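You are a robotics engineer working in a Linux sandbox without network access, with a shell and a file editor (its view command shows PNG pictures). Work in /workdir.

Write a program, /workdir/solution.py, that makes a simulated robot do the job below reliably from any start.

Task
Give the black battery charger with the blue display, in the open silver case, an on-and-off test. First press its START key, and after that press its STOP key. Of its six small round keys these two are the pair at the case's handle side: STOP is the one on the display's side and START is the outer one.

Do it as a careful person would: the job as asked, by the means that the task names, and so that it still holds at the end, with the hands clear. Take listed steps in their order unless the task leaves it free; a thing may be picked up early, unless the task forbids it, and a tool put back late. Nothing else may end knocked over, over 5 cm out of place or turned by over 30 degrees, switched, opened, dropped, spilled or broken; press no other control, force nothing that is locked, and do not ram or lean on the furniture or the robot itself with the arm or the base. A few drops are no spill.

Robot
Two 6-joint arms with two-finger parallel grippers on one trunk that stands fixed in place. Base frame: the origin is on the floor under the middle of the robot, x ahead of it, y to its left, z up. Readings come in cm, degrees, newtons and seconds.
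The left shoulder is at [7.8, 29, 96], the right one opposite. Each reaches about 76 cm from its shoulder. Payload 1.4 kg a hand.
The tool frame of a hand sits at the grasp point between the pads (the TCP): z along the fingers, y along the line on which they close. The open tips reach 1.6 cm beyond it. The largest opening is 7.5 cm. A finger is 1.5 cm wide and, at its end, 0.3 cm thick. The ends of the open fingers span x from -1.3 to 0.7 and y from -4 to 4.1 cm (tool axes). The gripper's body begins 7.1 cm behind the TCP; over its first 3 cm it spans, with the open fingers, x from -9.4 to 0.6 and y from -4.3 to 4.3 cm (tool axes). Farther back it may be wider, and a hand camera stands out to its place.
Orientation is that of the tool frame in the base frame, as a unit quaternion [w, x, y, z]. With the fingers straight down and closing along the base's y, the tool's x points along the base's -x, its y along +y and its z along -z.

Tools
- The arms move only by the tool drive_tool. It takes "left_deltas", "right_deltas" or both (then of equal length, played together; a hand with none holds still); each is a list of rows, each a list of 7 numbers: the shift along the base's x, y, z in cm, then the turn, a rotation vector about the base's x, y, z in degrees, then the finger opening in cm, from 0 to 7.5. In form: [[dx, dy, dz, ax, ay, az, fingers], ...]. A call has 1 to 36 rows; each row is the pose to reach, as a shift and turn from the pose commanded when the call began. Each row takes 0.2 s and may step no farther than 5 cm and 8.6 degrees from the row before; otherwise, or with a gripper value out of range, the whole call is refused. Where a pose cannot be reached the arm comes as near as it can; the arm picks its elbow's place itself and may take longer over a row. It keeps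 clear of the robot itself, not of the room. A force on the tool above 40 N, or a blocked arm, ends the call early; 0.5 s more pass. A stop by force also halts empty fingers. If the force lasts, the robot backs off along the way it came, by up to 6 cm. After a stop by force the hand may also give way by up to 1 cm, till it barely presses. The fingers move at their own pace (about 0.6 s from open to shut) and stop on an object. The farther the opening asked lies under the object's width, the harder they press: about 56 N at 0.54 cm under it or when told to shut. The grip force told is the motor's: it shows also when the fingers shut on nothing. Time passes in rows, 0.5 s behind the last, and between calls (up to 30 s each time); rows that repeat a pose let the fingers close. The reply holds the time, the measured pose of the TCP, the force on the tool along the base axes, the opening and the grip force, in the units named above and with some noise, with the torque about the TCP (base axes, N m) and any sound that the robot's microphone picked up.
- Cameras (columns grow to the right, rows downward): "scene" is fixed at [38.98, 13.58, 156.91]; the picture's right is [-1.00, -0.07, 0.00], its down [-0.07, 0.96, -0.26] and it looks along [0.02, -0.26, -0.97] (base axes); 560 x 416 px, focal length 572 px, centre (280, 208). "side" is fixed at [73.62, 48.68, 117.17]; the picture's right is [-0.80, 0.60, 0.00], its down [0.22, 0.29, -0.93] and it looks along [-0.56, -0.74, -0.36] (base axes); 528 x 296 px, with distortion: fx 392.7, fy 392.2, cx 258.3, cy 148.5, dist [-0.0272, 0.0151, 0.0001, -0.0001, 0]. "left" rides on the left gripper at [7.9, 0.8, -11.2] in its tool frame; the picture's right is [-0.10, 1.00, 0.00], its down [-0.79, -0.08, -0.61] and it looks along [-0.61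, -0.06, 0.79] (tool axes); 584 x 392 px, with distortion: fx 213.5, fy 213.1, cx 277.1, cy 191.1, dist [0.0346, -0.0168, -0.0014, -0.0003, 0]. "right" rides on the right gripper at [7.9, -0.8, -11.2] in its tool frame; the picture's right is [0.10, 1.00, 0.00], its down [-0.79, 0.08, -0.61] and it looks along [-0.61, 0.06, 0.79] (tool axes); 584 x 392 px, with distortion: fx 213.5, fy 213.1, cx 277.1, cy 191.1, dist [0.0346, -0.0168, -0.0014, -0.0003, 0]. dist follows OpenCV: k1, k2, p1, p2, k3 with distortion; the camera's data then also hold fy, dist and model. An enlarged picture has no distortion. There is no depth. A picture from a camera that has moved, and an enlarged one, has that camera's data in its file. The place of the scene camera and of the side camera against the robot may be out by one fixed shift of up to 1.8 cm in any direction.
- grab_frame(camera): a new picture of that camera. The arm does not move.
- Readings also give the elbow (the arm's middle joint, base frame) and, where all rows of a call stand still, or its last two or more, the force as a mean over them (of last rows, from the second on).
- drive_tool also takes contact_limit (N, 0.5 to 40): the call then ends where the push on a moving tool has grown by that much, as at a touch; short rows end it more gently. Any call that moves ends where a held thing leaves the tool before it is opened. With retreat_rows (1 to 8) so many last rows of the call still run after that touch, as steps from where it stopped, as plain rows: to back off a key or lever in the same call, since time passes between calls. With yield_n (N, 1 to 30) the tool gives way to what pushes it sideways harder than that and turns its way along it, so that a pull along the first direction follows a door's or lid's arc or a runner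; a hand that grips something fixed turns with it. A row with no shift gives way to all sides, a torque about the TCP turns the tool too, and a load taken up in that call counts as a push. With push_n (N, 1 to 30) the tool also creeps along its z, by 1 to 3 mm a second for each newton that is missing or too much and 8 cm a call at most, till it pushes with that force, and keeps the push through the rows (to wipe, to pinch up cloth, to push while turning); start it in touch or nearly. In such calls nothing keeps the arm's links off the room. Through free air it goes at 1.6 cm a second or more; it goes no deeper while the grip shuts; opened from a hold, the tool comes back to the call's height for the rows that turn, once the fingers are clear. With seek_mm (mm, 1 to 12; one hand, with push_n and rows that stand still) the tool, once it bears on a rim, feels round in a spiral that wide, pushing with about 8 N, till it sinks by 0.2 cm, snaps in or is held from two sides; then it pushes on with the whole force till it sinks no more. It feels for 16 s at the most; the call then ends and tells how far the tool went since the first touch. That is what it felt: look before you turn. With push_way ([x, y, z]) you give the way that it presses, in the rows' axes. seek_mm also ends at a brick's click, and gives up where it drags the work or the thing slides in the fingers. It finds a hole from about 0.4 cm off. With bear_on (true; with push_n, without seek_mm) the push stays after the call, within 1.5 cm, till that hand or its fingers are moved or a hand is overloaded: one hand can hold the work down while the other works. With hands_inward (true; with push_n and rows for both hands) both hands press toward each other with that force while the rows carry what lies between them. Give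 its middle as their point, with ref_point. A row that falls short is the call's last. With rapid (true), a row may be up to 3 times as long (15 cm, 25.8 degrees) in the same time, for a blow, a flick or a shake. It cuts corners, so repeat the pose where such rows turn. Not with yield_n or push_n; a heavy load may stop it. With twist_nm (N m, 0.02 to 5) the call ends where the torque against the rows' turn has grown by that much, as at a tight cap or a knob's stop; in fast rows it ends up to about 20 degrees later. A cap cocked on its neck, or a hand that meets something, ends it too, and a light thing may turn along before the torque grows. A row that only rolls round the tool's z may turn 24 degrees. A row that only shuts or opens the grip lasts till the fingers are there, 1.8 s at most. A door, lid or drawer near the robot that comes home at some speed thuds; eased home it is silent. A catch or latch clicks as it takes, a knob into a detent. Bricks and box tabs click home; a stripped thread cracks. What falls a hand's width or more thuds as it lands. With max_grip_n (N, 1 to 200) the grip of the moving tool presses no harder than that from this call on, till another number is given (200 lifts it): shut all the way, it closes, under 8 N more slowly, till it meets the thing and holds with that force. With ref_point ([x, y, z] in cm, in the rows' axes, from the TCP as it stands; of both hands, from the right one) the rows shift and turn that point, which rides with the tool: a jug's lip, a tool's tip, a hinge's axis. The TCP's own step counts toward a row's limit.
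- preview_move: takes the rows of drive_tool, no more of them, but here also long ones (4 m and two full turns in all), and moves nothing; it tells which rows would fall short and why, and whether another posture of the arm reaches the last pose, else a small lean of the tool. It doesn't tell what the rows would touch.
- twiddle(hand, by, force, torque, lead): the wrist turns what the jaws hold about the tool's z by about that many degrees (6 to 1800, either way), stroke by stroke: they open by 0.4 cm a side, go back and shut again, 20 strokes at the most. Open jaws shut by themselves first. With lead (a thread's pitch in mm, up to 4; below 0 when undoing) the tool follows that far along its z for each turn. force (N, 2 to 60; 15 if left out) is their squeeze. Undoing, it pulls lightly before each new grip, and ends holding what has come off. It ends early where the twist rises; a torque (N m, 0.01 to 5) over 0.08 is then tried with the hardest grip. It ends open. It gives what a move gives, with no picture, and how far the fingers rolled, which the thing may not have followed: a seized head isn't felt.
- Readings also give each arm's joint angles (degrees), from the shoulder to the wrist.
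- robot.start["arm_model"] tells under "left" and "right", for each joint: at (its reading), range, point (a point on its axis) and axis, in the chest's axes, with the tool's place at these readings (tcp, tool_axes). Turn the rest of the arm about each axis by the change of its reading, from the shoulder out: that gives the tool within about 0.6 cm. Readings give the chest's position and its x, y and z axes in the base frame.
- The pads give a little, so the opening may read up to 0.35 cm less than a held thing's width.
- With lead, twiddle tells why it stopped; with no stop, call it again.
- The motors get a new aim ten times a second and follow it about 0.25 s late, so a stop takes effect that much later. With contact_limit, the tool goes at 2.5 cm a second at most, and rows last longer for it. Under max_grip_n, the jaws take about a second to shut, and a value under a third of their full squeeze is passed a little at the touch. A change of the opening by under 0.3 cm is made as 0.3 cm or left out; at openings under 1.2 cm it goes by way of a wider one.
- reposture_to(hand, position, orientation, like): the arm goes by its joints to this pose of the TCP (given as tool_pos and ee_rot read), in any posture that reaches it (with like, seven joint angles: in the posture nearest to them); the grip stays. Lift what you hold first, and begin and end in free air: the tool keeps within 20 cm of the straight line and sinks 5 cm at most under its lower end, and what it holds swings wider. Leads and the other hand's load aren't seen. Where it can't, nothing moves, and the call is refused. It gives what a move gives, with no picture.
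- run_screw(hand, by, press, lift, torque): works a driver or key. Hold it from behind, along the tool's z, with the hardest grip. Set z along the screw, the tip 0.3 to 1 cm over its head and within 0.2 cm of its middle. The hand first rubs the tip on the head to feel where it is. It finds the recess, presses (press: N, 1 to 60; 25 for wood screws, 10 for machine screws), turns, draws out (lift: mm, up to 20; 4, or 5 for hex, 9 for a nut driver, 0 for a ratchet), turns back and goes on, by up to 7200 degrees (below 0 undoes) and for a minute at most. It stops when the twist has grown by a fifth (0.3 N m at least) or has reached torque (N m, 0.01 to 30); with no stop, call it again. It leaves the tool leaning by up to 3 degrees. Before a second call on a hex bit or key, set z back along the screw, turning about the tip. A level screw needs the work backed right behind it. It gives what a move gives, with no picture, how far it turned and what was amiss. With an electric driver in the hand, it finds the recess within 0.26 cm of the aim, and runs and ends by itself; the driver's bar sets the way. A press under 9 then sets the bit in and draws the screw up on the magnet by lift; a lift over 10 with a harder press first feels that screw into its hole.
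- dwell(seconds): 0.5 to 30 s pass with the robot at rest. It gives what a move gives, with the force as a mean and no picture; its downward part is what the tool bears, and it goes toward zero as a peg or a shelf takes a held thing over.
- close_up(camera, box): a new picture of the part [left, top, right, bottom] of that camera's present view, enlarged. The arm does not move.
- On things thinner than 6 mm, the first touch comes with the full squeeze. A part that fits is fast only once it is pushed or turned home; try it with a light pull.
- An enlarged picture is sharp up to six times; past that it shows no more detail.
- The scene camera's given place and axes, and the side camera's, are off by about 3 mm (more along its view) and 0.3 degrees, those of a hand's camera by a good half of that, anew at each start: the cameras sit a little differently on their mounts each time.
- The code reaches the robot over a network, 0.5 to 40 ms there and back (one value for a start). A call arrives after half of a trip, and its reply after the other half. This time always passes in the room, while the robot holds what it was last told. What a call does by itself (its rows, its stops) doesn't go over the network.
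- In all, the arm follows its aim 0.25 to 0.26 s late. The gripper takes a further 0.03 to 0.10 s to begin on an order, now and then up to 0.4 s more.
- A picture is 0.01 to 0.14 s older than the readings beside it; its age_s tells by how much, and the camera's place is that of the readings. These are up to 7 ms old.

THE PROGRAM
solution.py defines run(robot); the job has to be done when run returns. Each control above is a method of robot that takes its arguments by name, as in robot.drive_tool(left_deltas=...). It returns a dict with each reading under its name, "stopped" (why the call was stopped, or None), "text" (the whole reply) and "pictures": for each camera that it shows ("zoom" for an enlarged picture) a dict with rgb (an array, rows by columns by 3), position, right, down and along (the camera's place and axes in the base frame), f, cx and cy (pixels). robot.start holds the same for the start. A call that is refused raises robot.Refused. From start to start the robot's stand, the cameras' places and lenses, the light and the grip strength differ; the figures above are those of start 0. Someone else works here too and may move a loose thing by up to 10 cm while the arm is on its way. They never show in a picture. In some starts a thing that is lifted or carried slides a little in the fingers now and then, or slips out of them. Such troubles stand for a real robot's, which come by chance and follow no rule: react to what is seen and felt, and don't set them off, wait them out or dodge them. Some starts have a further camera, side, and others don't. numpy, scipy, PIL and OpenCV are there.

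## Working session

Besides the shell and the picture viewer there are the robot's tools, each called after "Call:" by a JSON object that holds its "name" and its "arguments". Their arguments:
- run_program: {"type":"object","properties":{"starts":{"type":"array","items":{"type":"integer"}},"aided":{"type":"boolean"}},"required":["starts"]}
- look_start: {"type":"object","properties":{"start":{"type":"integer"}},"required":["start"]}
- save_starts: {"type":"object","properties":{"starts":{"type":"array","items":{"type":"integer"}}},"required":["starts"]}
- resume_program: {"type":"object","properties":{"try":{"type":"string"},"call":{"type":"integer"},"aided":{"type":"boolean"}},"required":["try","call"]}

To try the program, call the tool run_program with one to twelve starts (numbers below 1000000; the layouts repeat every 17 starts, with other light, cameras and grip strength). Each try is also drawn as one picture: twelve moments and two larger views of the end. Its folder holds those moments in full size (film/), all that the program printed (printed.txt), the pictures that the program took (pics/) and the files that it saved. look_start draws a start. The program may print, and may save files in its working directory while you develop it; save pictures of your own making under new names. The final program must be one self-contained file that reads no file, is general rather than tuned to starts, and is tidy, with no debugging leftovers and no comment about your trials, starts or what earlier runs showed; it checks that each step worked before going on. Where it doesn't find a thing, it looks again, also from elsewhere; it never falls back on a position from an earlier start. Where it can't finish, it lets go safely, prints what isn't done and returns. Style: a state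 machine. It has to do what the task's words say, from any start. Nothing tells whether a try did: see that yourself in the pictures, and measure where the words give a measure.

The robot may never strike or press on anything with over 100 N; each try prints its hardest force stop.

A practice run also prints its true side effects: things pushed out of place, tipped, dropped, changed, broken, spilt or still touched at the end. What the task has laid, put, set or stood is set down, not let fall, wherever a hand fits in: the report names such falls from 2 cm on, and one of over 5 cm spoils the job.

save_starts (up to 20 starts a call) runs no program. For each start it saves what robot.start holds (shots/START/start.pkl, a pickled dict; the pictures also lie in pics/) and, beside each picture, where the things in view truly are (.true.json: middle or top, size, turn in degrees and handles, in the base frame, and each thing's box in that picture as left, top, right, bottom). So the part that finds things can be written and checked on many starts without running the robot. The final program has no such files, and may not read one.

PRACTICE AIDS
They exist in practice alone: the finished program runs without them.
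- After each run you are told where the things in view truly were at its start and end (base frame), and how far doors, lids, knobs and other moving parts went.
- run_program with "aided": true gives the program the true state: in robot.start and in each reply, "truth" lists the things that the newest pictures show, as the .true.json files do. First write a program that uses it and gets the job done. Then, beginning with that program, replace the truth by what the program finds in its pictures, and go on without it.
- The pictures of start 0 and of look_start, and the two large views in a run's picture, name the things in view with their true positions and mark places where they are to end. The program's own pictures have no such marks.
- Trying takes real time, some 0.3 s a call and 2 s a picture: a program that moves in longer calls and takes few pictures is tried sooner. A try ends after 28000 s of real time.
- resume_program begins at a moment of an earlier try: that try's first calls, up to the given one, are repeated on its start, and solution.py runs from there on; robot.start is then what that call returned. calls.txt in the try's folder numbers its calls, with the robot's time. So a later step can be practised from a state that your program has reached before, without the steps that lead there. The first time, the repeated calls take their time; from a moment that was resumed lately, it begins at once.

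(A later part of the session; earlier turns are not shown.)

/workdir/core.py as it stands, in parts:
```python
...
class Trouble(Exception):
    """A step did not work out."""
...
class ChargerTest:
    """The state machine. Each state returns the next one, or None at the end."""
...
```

Call:
{"name": "run_program", "arguments": {"starts": [5,11,7], "aided": true}}

```text
start 5: the program ran to its end; ended at 173 s after 160 calls; force stops 0; side effects: none; picture: runs/016_start5/film.png
truly, at the start (base frame, cm): start key middle [61.9, -2.0, 80.2], slid to -0.0 (shut 0.0, open 0.2); stop key middle [61.9, 0.0, 80.2], slid to -0.0 (shut 0.0, open 0.2); left case latch middle [52.4, 14.6, 78.5], turned to 146.0 degrees (shut 0.0, open 146.0); case handle middle [51.9, 0.0, 76.6], turned to 33.0 degrees (shut 33.0, open 165.0); right case latch middle [52.4, -14.8, 78.5], turned to 146.0 degrees (shut 0.0, open 146.0); ribbon balance board middle [57.7, -13.5, 77.7], turned -90.0 degrees; minus key middle [65.0, 0.0, 80.2], slid to -0.0 (shut 0.0, open 0.2); battery charger middle [65.4, 6.7, 78.2], turned -90.0 degrees; charge plug middle [60.9, -4.3, 75.7], turned 154.0 degrees; plus key middle [65.0, -2.0, 80.2], slid to -0.0 (shut 0.0, open 0.2); charge lead middle [62.6, -7.2, 76.7]; case divider middle [65.0, -14.1, 78.6], turned -90.0 degrees; case divider middle [65.0, -15.4, 78.5], turned -90.0 degrees; case divider middle [65.0, -12.9, 78.7], turned -90.0 degrees; case divider middle [65.1, -11.6, 78.8], turned -90.0 degrees; mode key middle [68.1, 0.0, 80.2], slid to -0.0 (shut 0.0, open 0.2)
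truly, at the end (base frame, cm): start key middle [61.9, -2.0, 80.2], slid to -0.0 (shut 0.0, open 0.2); stop key middle [61.9, 0.0, 80.2], slid to -0.0 (shut 0.0, open 0.2); right case latch middle [52.4, -14.8, 78.5], turned to 146.0 degrees (shut 0.0, open 146.0); left case latch middle [52.4, 14.6, 78.5], turned to 146.0 degrees (shut 0.0, open 146.0); case handle middle [51.9, 0.0, 76.6], turned to 33.0 degrees (shut 33.0, open 165.0); ribbon balance board middle [57.7, -13.5, 77.7], turned -90.0 degrees; charge plug middle [60.9, -4.3, 75.7], turned 169.0 degrees; case divider middle [65.0, -14.1, 78.6], turned -90.0 degrees; case divider middle [65.0, -15.4, 78.5], turned -90.0 degrees; case divider middle [65.0, -12.9, 78.7], turned -90.0 degrees; charge lead middle [62.6, -7.2, 76.7]; case divider middle [65.1, -11.6, 78.8], turned -90.0 degrees; carton lid middle [67.8, -19.6, 82.7], turned to -0.0 degrees (shut 0.0, open 130.0); plus key middle [65.0, -2.0, 80.2], slid to -0.0 (shut 0.0, open 0.2); minus key middle [65.0, 0.0, 80.2], slid to -0.0 (shut 0.0, open 0.2); battery carton middle [67.8, -19.4, 78.8], turned -90.0 degrees
truly, parts that move: start key slides from 0 (shut) to 2 (open) mm: -0 at the start, -0 to 1.5 on the way, -0 at the end; stop key slides from 0 (shut) to 2 (open) mm: -0 at the start, -0 to 1.5 on the way, -0 at the end; left case latch turns from 0 (shut) to 146 (open) degrees: 146 at the start, 146 to 146 on the way, 146 at the end; case handle turns from 33 (shut) to 165 (open) degrees: 33 at the start, 33 to 33 on the way, 33 at the end; right case latch turns from 0 (shut) to 146 (open) degrees: 146 at the start, 146 to 146 on the way, 146 at the end; minus key slides from 0 (shut) to 2 (open) mm: -0 at the start, -0 to -0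 on the way, -0 at the end; plus key slides from 0 (shut) to 2 (open) mm: -0 at the start, -0 to -0 on the way, -0 at the end; mode key slides from 0 (shut) to 2 (open) mm: -0 at the start, -0 to -0 on the way, -0 at the end
.CAL [ 0.16 -0.07 -0.24]
....[-0.04 -0.06  0.87] touch [0.26 0.05 0.04] load [ 0.29  0.06 -0.14] 5.4 <click>. CHECK 0.35
....[ 0.05 -0.07  1.17] touch [0.05 0.03 0.03] load [ 0.02  0.01 -0.14] 5.3 <click>. CHECK 0.99
.......[-0.02 -0.05  1.12] touch [ 0.07 -0.01  0.05] load [ 0.19  0.01 -0.14] 4.7 <click>. CHECK 0.35
.....[-0.12 -0.04  0.61] touch [0.18 0.09 0.02] load [ 0.18  0.08 -0.16] 6.8 <click>. CHECK 0.99
.......[-0.08 -0.14  1.21] touch [0.59 0.15 0.8 ].....[0.06 0.04 1.14] touch [0.13 0.07 0.17] load [ 0.13  0.05 -0.12] 4.8 <click>. CHECK 0.35
.....[-0.09  0.01  1.25] touch [0.24 0.15 0.36] touch [0.13 0.1  0.03] load [ 0.13  0.09 -0.14] 6.0 <click>. CHECK 0.99
.......[-0.01  0.08  0.89] touch [0.1  0.11 0.39] touch [0.19 0.08 0.15] load [ 0.2   0.07 -0.14] 6.0 <click>. CHECK 0.35
.....[-0.14 -0.02  1.11] touch [0.05 0.02 0.08] load [ 0.03  0.01 -0.15] 5.3 <click>. CHECK 0.99
Done: START and then STOP were pressed, and the display answered to both.

start 11: the program ran to its end; ended at 135 s after 124 calls; force stops 0; side effects: none; picture: runs/016_start11/film.png
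truly, at the start (base frame, cm): start key middle [61.9, -2.0, 80.2], slid to -0.0 (shut 0.0, open 0.2); stop key middle [61.9, 0.0, 80.2], slid to -0.0 (shut 0.0, open 0.2); left case latch middle [52.4, 14.6, 78.5], turned to 146.0 degrees (shut 0.0, open 146.0); right case latch middle [52.4, -14.8, 78.5], turned to 146.0 degrees (shut 0.0, open 146.0); case handle middle [51.9, 0.0, 76.6], turned to 33.0 degrees (shut 33.0, open 165.0); ribbon balance board middle [57.7, -13.5, 77.7], turned -90.0 degrees; charge plug middle [60.9, -4.3, 75.7], turned 154.0 degrees; charge lead middle [62.6, -7.2, 76.7]; case divider middle [65.0, -12.9, 78.7], turned -90.0 degrees; case divider middle [65.0, -14.1, 78.6], turned -90.0 degrees; case divider middle [65.1, -11.6, 78.8], turned -90.0 degrees; case divider middle [65.0, -15.4, 78.5], turned -90.0 degrees; battery charger middle [65.4, 6.7, 78.2], turned -90.0 degrees; minus key middle [65.0, 0.0, 80.2], slid to -0.0 (shut 0.0, open 0.2); plus key middle [65.0, -2.0, 80.2], slid to -0.0 (shut 0.0, open 0.2); carton lid middle [67.8, -19.6, 82.7], turned to -0.0 degrees (shut 0.0, open 130.0)
truly, at the end (base frame, cm): start key middle [61.9, -2.0, 80.2], slid to -0.0 (shut 0.0, open 0.2); stop key middle [61.9, 0.0, 80.2], slid to -0.0 (shut 0.0, open 0.2); right case latch middle [52.4, -14.8, 78.5], turned to 146.0 degrees (shut 0.0, open 146.0); case handle middle [51.9, 0.0, 76.6], turned to 33.0 degrees (shut 33.0, open 165.0); left case latch middle [52.4, 14.6, 78.5], turned to 146.0 degrees (shut 0.0, open 146.0); ribbon balance board middle [57.7, -13.5, 77.7], turned -90.0 degrees; charge plug middle [60.9, -4.3, 75.7], turned 168.0 degrees; charge lead middle [62.6, -7.2, 76.7]; case divider middle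 [65.0, -12.9, 78.7], turned -90.0 degrees; case divider middle [65.1, -11.6, 78.8], turned -90.0 degrees; case divider middle [65.0, -14.1, 78.6], turned -90.0 degrees; case divider middle [65.0, -15.4, 78.5], turned -90.0 degrees; plus key middle [65.0, -2.0, 80.2], slid to -0.0 (shut 0.0, open 0.2); minus key middle [65.0, 0.0, 80.2], slid to -0.0 (shut 0.0, open 0.2); carton lid middle [67.8, -19.6, 82.7], turned to -0.0 degrees (shut 0.0, open 130.0); battery carton middle [67.8, -19.4, 78.8], turned -90.0 degrees
truly, parts that move: start key slides from 0 (shut) to 2 (open) mm: -0 at the start, -0 to 1.5 on the way, -0 at the end; stop key slides from 0 (shut) to 2 (open) mm: -0 at the start, -0 to 1.5 on the way, -0 at the end; left case latch turns from 0 (shut) to 146 (open) degrees: 146 at the start, 146 to 146 on the way, 146 at the end; right case latch turns from 0 (shut) to 146 (open) degrees: 146 at the start, 146 to 146 on the way, 146 at the end; case handle turns from 33 (shut) to 165 (open) degrees: 33 at the start, 33 to 33 on the way, 33 at the end; minus key slides from 0 (shut) to 2 (open) mm: -0 at the start, -0 to -0 on the way, -0 at the end; plus key slides from 0 (shut) to 2 (open) mm: -0 at the start, -0 to -0 on the way, -0 at the end; carton lid turns from 0 (shut) to 130 (open) degrees: -0 at the start, -0 to -0 on the way, -0 at the end
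.CAL [ 0.33 -0.21 -0.55]
....[0.17 0.02 1.4 ] touch [0.14 0.05 0.13] load [ 0.14  0.05 -0.05] 5.7 <click>. CHECK 0.38
.....[0.08 0.06 1.29] touch [0.16 0.1  0.11] load [ 0.2   0.1  -0.06] 5.6 <click, click>. CHECK 1.0
....[0.1  0.05 1.26] <click> touch [0.1  0.02 0.12] load [ 0.1   0.02 -0.04] 5.1 <click>. CHECK 0.38
.....[0.19 0.1  1.51] touch [0.14 0.06 0.1 ] load [ 0.16  0.06 -0.07] 6.6 <click>. CHECK 1.0
....[0.2  0.02 1.52] touch [ 0.05 -0.04  0.09] load [ 0.05 -0.05 -0.05] 5.2 <click>. CHECK 0.38
....[-0.02 -0.09  1.33] touch [ 0.06 -0.01  0.12] load [ 0.05 -0.02 -0.06] 6.0 <click>. CHECK 1.0
....[-0.06 -0.06  0.68] touch [ 0.06 -0.01  0.13] load [ 0.07 -0.02 -0.05] 7.9 <click>. CHECK 0.38
....[-0.08 -0.01  1.  ] touch [0.03 0.03 0.09] load [ 0.04  0.04 -0.07] 7.5 <click>. CHECK 1.0
Done: START and then STOP were pressed, and the display answered to both.

start 7: the program ran to its end; ended at 132 s after 123 calls; force stops 0; side effects: none; picture: runs/016_start7/film.png
truly, at the start (base frame, cm): start key middle [56.9, -2.0, 80.2], slid to -0.0 (shut 0.0, open 0.2); stop key middle [56.9, 0.0, 80.2], slid to -0.0 (shut 0.0, open 0.2); right case latch middle [47.4, -14.8, 78.5], turned to 146.0 degrees (shut 0.0, open 146.0); case handle middle [46.9, 0.0, 76.6], turned to 33.0 degrees (shut 33.0, open 165.0); left case latch middle [47.4, 14.6, 78.5], turned to 146.0 degrees (shut 0.0, open 146.0); ribbon balance board middle [52.7, -13.5, 77.7], turned -90.0 degrees; charge plug middle [55.9, -4.3, 75.7], turned 154.0 degrees; charge lead middle [57.6, -7.2, 76.7]; case divider middle [60.0, -12.9, 78.7], turned -90.0 degrees; case divider middle [60.0, -14.1, 78.6], turned -90.0 degrees; case divider middle [60.1, -11.6, 78.8],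 turned -90.0 degrees; case divider middle [60.0, -15.4, 78.5], turned -90.0 degrees; plus key middle [60.0, -2.0, 80.2], slid to -0.0 (shut 0.0, open 0.2); carton lid middle [62.8, -19.6, 82.7], turned to -0.0 degrees (shut 0.0, open 130.0); minus key middle [60.0, 0.0, 80.2], slid to -0.0 (shut 0.0, open 0.2); battery carton middle [62.8, -19.4, 78.8], turned -90.0 degrees
truly, at the end (base frame, cm): start key middle [56.9, -2.0, 80.2], slid to -0.0 (shut 0.0, open 0.2); stop key middle [56.9, 0.0, 80.2], slid to -0.0 (shut 0.0, open 0.2); right case latch middle [47.4, -14.8, 78.5], turned to 146.0 degrees (shut 0.0, open 146.0); case handle middle [46.9, 0.0, 76.6], turned to 33.0 degrees (shut 33.0, open 165.0); ribbon balance board middle [52.7, -13.5, 77.7], turned -90.0 degrees; charge plug middle [55.9, -4.3, 75.7], turned 169.0 degrees; charge lead middle [57.6, -7.2, 76.7]; left case latch middle [47.4, 14.6, 78.5], turned to 146.0 degrees (shut 0.0, open 146.0); case divider middle [60.0, -12.9, 78.7], turned -90.0 degrees; case divider middle [60.0, -14.1, 78.6], turned -90.0 degrees; case divider middle [60.1, -11.6, 78.8], turned -90.0 degrees; case divider middle [60.0, -15.4, 78.5], turned -90.0 degrees; plus key middle [60.0, -2.0, 80.2], slid to -0.0 (shut 0.0, open 0.2); carton lid middle [62.8, -19.6, 82.7], turned to -0.0 degrees (shut 0.0, open 130.0); minus key middle [60.0, 0.0, 80.2], slid to -0.0 (shut 0.0, open 0.2); battery carton middle [62.8, -19.4, 78.8], turned -90.0 degrees
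truly, parts that move: start key slides from 0 (shut) to 2 (open) mm: -0 at the start, -0 to 1.5 on the way, -0 at the end; stop key slides from 0 (shut) to 2 (open) mm: -0 at the start, -0 to 1.5 on the way, -0 at the end; right case latch turns from 0 (shut) to 146 (open) degrees: 146 at the start, 146 to 146 on the way, 146 at the end; case handle turns from 33 (shut) to 165 (open) degrees: 33 at the start, 33 to 33 on the way, 33 at the end; left case latch turns from 0 (shut) to 146 (open) degrees: 146 at the start, 146 to 146 on the way, 146 at the end; plus key slides from 0 (shut) to 2 (open) mm: -0 at the start, -0 to -0 on the way, -0 at the end; carton lid turns from 0 (shut) to 130 (open) degrees: -0 at the start, -0 to -0 on the way, -0 at the end; minus key slides from 0 (shut) to 2 (open) mm: -0 at the start, -0 to -0 on the way, -0 at the end
.CAL [ 0.14  0.11 -0.  ]
.....[ 0.01 -0.09  1.04] touch [0.31 0.12 0.18] load [ 0.27  0.1  -0.04] 6.0 <click>. CHECK 0.36
.....[-0.1  -0.02  0.79] touch [0.   0.03 0.09] load [ 0.09  0.06 -0.09] 7.7 <click, click>. CHECK 1.0
....[ 0.14 -0.12  1.33] touch [0.23 0.   0.1 ] load [ 0.25  0.01 -0.04] 6.8 <click>. CHECK 0.35
....[0.08 0.12 1.17] touch [0.12 0.11 0.03] load [ 0.12  0.12 -0.08] 6.1 <click>. CHECK 1.0
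....[-0.06 -0.14  1.02] <click> touch [-0.07 -0.11 -0.05] load [-0.06 -0.11 -0.08] 5.7. CHECK 0.35
....[0.05 0.11 1.11] touch [0.07 0.1  0.07] load [ 0.08  0.11 -0.09] 7.5 <click>. CHECK 1.0
.....[-0.16 -0.16  0.82] <click> touch [-0.11 -0.13  0.01] load [-0.11 -0.13 -0.04] 7.1. CHECK 0.36
....[-0.1   0.04  0.87] touch [-0.04  0.07  0.08] load [-0.05  0.06 -0.08] 5.9 <click>. CHECK 1.0
Done: START and then STOP were pressed, and the display answered to both.
```

```bash
cd /workdir && cat > probe.py <<'EOF'


_search = ChargerTest.search
def search(self, camera):
    if camera in ("scene", "side"):
        return None
    pad = _search(self, camera)
    print("search", camera, None if pad is None else (pad.origin.round(1), pad.rings))
    return pad
ChargerTest.search = search
_touch = ChargerTest.touch
def touch(self):
    if self.to_press == ["STOP"] and self.recoveries == 0:
        raise Trouble("injected")
    return _touch(self)
ChargerTest.touch = touch
EOF
cat core.py dbg.py probe.py > solution.py && python -c "import solution"
```

```text
(no output)
```

Call:
{"name": "run_program", "arguments": {"starts": [9,10,14], "aided": true}}

```text
start 9: the program ran to its end; ended at 66 s after 62 calls; force stops 0; side effects: none; picture: runs/017_start9/film.png
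truly, at the start (base frame, cm): start key middle [51.9, -2.0, 80.2], slid to -0.0 (shut 0.0, open 0.2); stop key middle [51.9, 0.0, 80.2], slid to -0.0 (shut 0.0, open 0.2); left case latch middle [42.4, 14.6, 78.5], turned to 146.0 degrees (shut 0.0, open 146.0); right case latch middle [42.4, -14.8, 78.5], turned to 146.0 degrees (shut 0.0, open 146.0); case handle middle [41.9, 0.0, 76.6], turned to 33.0 degrees (shut 33.0, open 165.0); ribbon balance board middle [47.7, -13.5, 77.7], turned -90.0 degrees; battery charger middle [55.4, 6.7, 78.2], turned -90.0 degrees; minus key middle [55.0, 0.0, 80.2], slid to -0.0 (shut 0.0, open 0.2); charge plug middle [50.9, -4.3, 75.7], turned 154.0 degrees; charge lead middle [52.6, -7.2, 76.7]; plus key middle [55.0, -2.0, 80.2], slid to -0.0 (shut 0.0, open 0.2); case divider middle [55.0, -12.9, 78.7], turned -90.0 degrees; case divider middle [55.1, -11.6, 78.8], turned -90.0 degrees; case divider middle [55.0, -14.1, 78.6], turned -90.0 degrees; case divider middle [55.0, -15.4, 78.5], turned -90.0 degrees; carton lid middle [57.8, -19.6, 82.7], turned to -0.0 degrees (shut 0.0, open 130.0)
truly, at the end (base frame, cm): start key middle [51.9, -2.0, 80.2], slid to -0.0 (shut 0.0, open 0.2); stop key middle [51.9, 0.0, 80.2], slid to -0.0 (shut 0.0, open 0.2); right case latch middle [42.4, -14.8, 78.5], turned to 146.0 degrees (shut 0.0, open 146.0); left case latch middle [42.4, 14.6, 78.5], turned to 146.0 degrees (shut 0.0, open 146.0); case handle middle [41.9, 0.0, 76.6], turned to 33.0 degrees (shut 33.0, open 165.0); ribbon balance board middle [47.7, -13.5, 77.7], turned -90.0 degrees; charge plug middle [50.9, -4.3, 75.7], turned 169.0 degrees; charge lead middle [52.6, -7.2, 76.7]; case divider middle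 [55.0, -12.9, 78.7], turned -90.0 degrees; case divider middle [55.1, -11.6, 78.8], turned -90.0 degrees; case divider middle [55.0, -14.1, 78.6], turned -90.0 degrees; case divider middle [55.0, -15.4, 78.5], turned -90.0 degrees; plus key middle [55.0, -2.0, 80.2], slid to -0.0 (shut 0.0, open 0.2); carton lid middle [57.8, -19.6, 82.7], turned to -0.0 degrees (shut 0.0, open 130.0); minus key middle [55.0, 0.0, 80.2], slid to -0.0 (shut 0.0, open 0.2); cell count key middle [58.1, -2.0, 80.2], slid to -0.0 (shut 0.0, open 0.2)
truly, parts that move: start key slides from 0 (shut) to 2 (open) mm: -0 at the start, -0 to 1.5 on the way, -0 at the end; stop key slides from 0 (shut) to 2 (open) mm: -0 at the start, -0 to 1.5 on the way, -0 at the end; left case latch turns from 0 (shut) to 146 (open) degrees: 146 at the start, 146 to 146 on the way, 146 at the end; right case latch turns from 0 (shut) to 146 (open) degrees: 146 at the start, 146 to 146 on the way, 146 at the end; case handle turns from 33 (shut) to 165 (open) degrees: 33 at the start, 33 to 33 on the way, 33 at the end; minus key slides from 0 (shut) to 2 (open) mm: -0 at the start, -0 to -0 on the way, -0 at the end; plus key slides from 0 (shut) to 2 (open) mm: -0 at the start, -0 to -0 on the way, -0 at the end; carton lid turns from 0 (shut) to 130 (open) degrees: -0 at the start, -0 to -0 on the way, -0 at the end
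search right None
search left (array([51.7, -1.6, 80.1]), 6)
.CAL [0.08 0.19 0.14]
....[ 0.08 -0.01  1.27] touch [-0.04 -0.02  0.03] load [-0.07 -0.04 -0.15] 6.1 <click>. CHECK 0.33
....[-0.08  0.03  1.12]touch: injected
search right None
search left (array([51.9, -1.9, 80. ]), 6)
.CAL [0.08 0.19 0.14]
....[ 0.11 -0.01  1.13] <click> touch [-0.03 -0.07 -0.03] load [-0.05 -0.07 -0.15] 6.5. CHECK 1.0
Done: START and then STOP were pressed, and the display answered to both.

start 10: the program ran to its end; ended at 73 s after 66 calls; force stops 0; side effects: none; picture: runs/017_start10/film.png
truly, at the start (base frame, cm): start key middle [56.9, -2.0, 80.2], slid to -0.0 (shut 0.0, open 0.2); stop key middle [56.9, 0.0, 80.2], slid to -0.0 (shut 0.0, open 0.2); right case latch middle [47.4, -14.8, 78.5], turned to 146.0 degrees (shut 0.0, open 146.0); left case latch middle [47.4, 14.6, 78.5], turned to 146.0 degrees (shut 0.0, open 146.0); case handle middle [46.9, 0.0, 76.6], turned to 33.0 degrees (shut 33.0, open 165.0); ribbon balance board middle [52.7, -13.5, 77.7], turned -90.0 degrees; charge plug middle [55.9, -4.3, 75.7], turned 154.0 degrees; charge lead middle [57.6, -7.2, 76.7]; case divider middle [60.0, -12.9, 78.7], turned -90.0 degrees; case divider middle [60.1, -11.6, 78.8], turned -90.0 degrees; case divider middle [60.0, -14.1, 78.6], turned -90.0 degrees; case divider middle [60.0, -15.4, 78.5], turned -90.0 degrees; plus key middle [60.0, -2.0, 80.2], slid to -0.0 (shut 0.0, open 0.2); minus key middle [60.0, 0.0, 80.2], slid to -0.0 (shut 0.0, open 0.2); carton lid middle [62.8, -19.6, 82.7], turned to -0.0 degrees (shut 0.0, open 130.0); battery charger middle [60.4, 6.7, 78.2], turned -90.0 degrees
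truly, at the end (base frame, cm): start key middle [56.9, -2.0, 80.2], slid to -0.0 (shut 0.0, open 0.2); stop key middle [56.9, 0.0, 80.2], slid to -0.0 (shut 0.0, open 0.2); right case latch middle [47.4, -14.8, 78.5], turned to 146.0 degrees (shut 0.0, open 146.0); case handle middle [46.9, 0.0, 76.6], turned to 33.0 degrees (shut 33.0, open 165.0); ribbon balance board middle [52.7, -13.5, 77.7], turned -90.0 degrees; left case latch middle [47.4, 14.6, 78.5], turned to 146.0 degrees (shut 0.0, open 146.0); charge plug middle [55.9, -4.3, 75.7], turned 169.0 degrees; charge lead middle [57.6, -7.2, 76.7]; case divider middle [60.0, -12.9, 78.7], turned -90.0 degrees; case divider middle [60.1, -11.6, 78.8], turned -90.0 degrees; case divider middle [60.0, -14.1, 78.6], turned -90.0 degrees; case divider middle [60.0, -15.4, 78.5], turned -90.0 degrees; plus key middle [60.0, -2.0, 80.2], slid to -0.0 (shut 0.0, open 0.2); carton lid middle [62.8, -19.6, 82.7], turned to -0.0 degrees (shut 0.0, open 130.0); minus key middle [60.0, 0.0, 80.2], slid to -0.0 (shut 0.0, open 0.2); cell count key middle [63.1, -2.0, 80.2], slid to -0.0 (shut 0.0, open 0.2)
truly, parts that move: start key slides from 0 (shut) to 2 (open) mm: -0 at the start, -0 to 1.5 on the way, -0 at the end; stop key slides from 0 (shut) to 2 (open) mm: -0 at the start, -0 to 1.5 on the way, -0 at the end; right case latch turns from 0 (shut) to 146 (open) degrees: 146 at the start, 146 to 146 on the way, 146 at the end; left case latch turns from 0 (shut) to 146 (open) degrees: 146 at the start, 146 to 146 on the way, 146 at the end; case handle turns from 33 (shut) to 165 (open) degrees: 33 at the start, 33 to 33 on the way, 33 at the end; plus key slides from 0 (shut) to 2 (open) mm: -0 at the start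, -0 to -0 on the way, -0 at the end; minus key slides from 0 (shut) to 2 (open) mm: -0 at the start, -0 to -0 on the way, -0 at the end; carton lid turns from 0 (shut) to 130 (open) degrees: -0 at the start, -0 to -0 on the way, -0 at the end
search right None
search left (array([57. , -0.9, 80.2]), 6)
.CAL [ 0.28 -0.06  0.08]
....[ 0.04 -0.02  0.93] touch [0.14 0.06 0.05] load [ 0.14  0.06 -0.11] 5.4 <click>. CHECK 0.34
....[-0.15  0.01  1.05]touch: injected
search right None
search left (array([57. , -0.7, 79.2]), 6)
.CAL [ 0.28 -0.06  0.08]
....[-0.17 -0.09  1.14] touch [0.04 0.01 0.07] load [ 0.04  0.02 -0.11] 6.2 <click>. CHECK 1.0
Done: START and then STOP were pressed, and the display answered to both.

start 14: the program ran to its end; ended at 84 s after 74 calls; force stops 0; side effects: none; picture: runs/017_start14/film.png
truly, at the start (base frame, cm): start key middle [61.9, -2.0, 80.2], slid to -0.0 (shut 0.0, open 0.2); stop key middle [61.9, 0.0, 80.2], slid to -0.0 (shut 0.0, open 0.2); right case latch middle [52.4, -14.8, 78.5], turned to 146.0 degrees (shut 0.0, open 146.0); left case latch middle [52.4, 14.6, 78.5], turned to 146.0 degrees (shut 0.0, open 146.0); case handle middle [51.9, 0.0, 76.6], turned to 33.0 degrees (shut 33.0, open 165.0); ribbon balance board middle [57.7, -13.5, 77.7], turned -90.0 degrees; charge plug middle [60.9, -4.3, 75.7], turned 154.0 degrees; charge lead middle [62.6, -7.2, 76.7]; case divider middle [65.1, -11.6, 78.8], turned -90.0 degrees; case divider middle [65.0, -12.9, 78.7], turned -90.0 degrees; case divider middle [65.0, -14.1, 78.6], turned -90.0 degrees; case divider middle [65.0, -15.4, 78.5], turned -90.0 degrees; plus key middle [65.0, -2.0, 80.2], slid to -0.0 (shut 0.0, open 0.2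); minus key middle [65.0, 0.0, 80.2], slid to -0.0 (shut 0.0, open 0.2); battery charger middle [65.4, 6.7, 78.2], turned -90.0 degrees; carton lid middle [67.8, -19.6, 82.7], turned to -0.0 degrees (shut 0.0, open 130.0)
truly, at the end (base frame, cm): start key middle [61.9, -2.0, 80.2], slid to -0.0 (shut 0.0, open 0.2); stop key middle [61.9, 0.0, 80.2], slid to -0.0 (shut 0.0, open 0.2); right case latch middle [52.4, -14.8, 78.5], turned to 146.0 degrees (shut 0.0, open 146.0); case handle middle [51.9, 0.0, 76.6], turned to 33.0 degrees (shut 33.0, open 165.0); left case latch middle [52.4, 14.6, 78.5], turned to 146.0 degrees (shut 0.0, open 146.0); ribbon balance board middle [57.7, -13.5, 77.7], turned -90.0 degrees; charge plug middle [60.9, -4.3, 75.7], turned 169.0 degrees; charge lead middle [62.6, -7.2, 76.7]; case divider middle [65.1, -11.6, 78.8], turned -90.0 degrees; case divider middle [65.0, -12.9, 78.7], turned -90.0 degrees; case divider middle [65.0, -14.1, 78.6], turned -90.0 degrees; case divider middle [65.0, -15.4, 78.5], turned -90.0 degrees; plus key middle [65.0, -2.0, 80.2], slid to -0.0 (shut 0.0, open 0.2); minus key middle [65.0, 0.0, 80.2], slid to -0.0 (shut 0.0, open 0.2); carton lid middle [67.8, -19.6, 82.7], turned to -0.0 degrees (shut 0.0, open 130.0); cell count key middle [68.1, -2.0, 80.2], slid to -0.0 (shut 0.0, open 0.2)
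truly, parts that move: start key slides from 0 (shut) to 2 (open) mm: -0 at the start, -0 to 1.5 on the way, -0 at the end; stop key slides from 0 (shut) to 2 (open) mm: -0 at the start, -0 to 1.5 on the way, -0 at the end; right case latch turns from 0 (shut) to 146 (open) degrees: 146 at the start, 146 to 146 on the way, 146 at the end; left case latch turns from 0 (shut) to 146 (open) degrees: 146 at the start, 146 to 146 on the way, 146 at the end; case handle turns from 33 (shut) to 165 (open) degrees: 33 at the start, 33 to 33 on the way, 33 at the end; plus key slides from 0 (shut) to 2 (open) mm: -0 at the start, -0 to -0 on the way, -0 at the end; minus key slides from 0 (shut) to 2 (open) mm: -0 at the start, -0 to -0 on the way, -0 at the end; carton lid turns from 0 (shut) to 130 (open) degrees: -0 at the start, -0 to -0 on the way, -0 at the end
search right None
search left (array([62.5, -0.7, 81. ]), 6)
.CAL [ 0.41 -0.11 -0.34]
....[0.2  0.03 1.19] touch [-0.02 -0.   -0.04] load [-0.02 -0.   -0.2 ] 6.9 <click>. CHECK 0.34
....[0.16 0.04 1.41]touch: injected
search right None
search left (array([63.4, -0.4, 80.9]), 6)
.CAL [ 0.41 -0.11 -0.34]
......[0.12 0.08 1.1 ] touch [ 0.08  0.06 -0.03] load [ 0.09  0.06 -0.21] 5.9 <click>. CHECK 1.0
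Done: START and then STOP were pressed, and the display answered to both.
```

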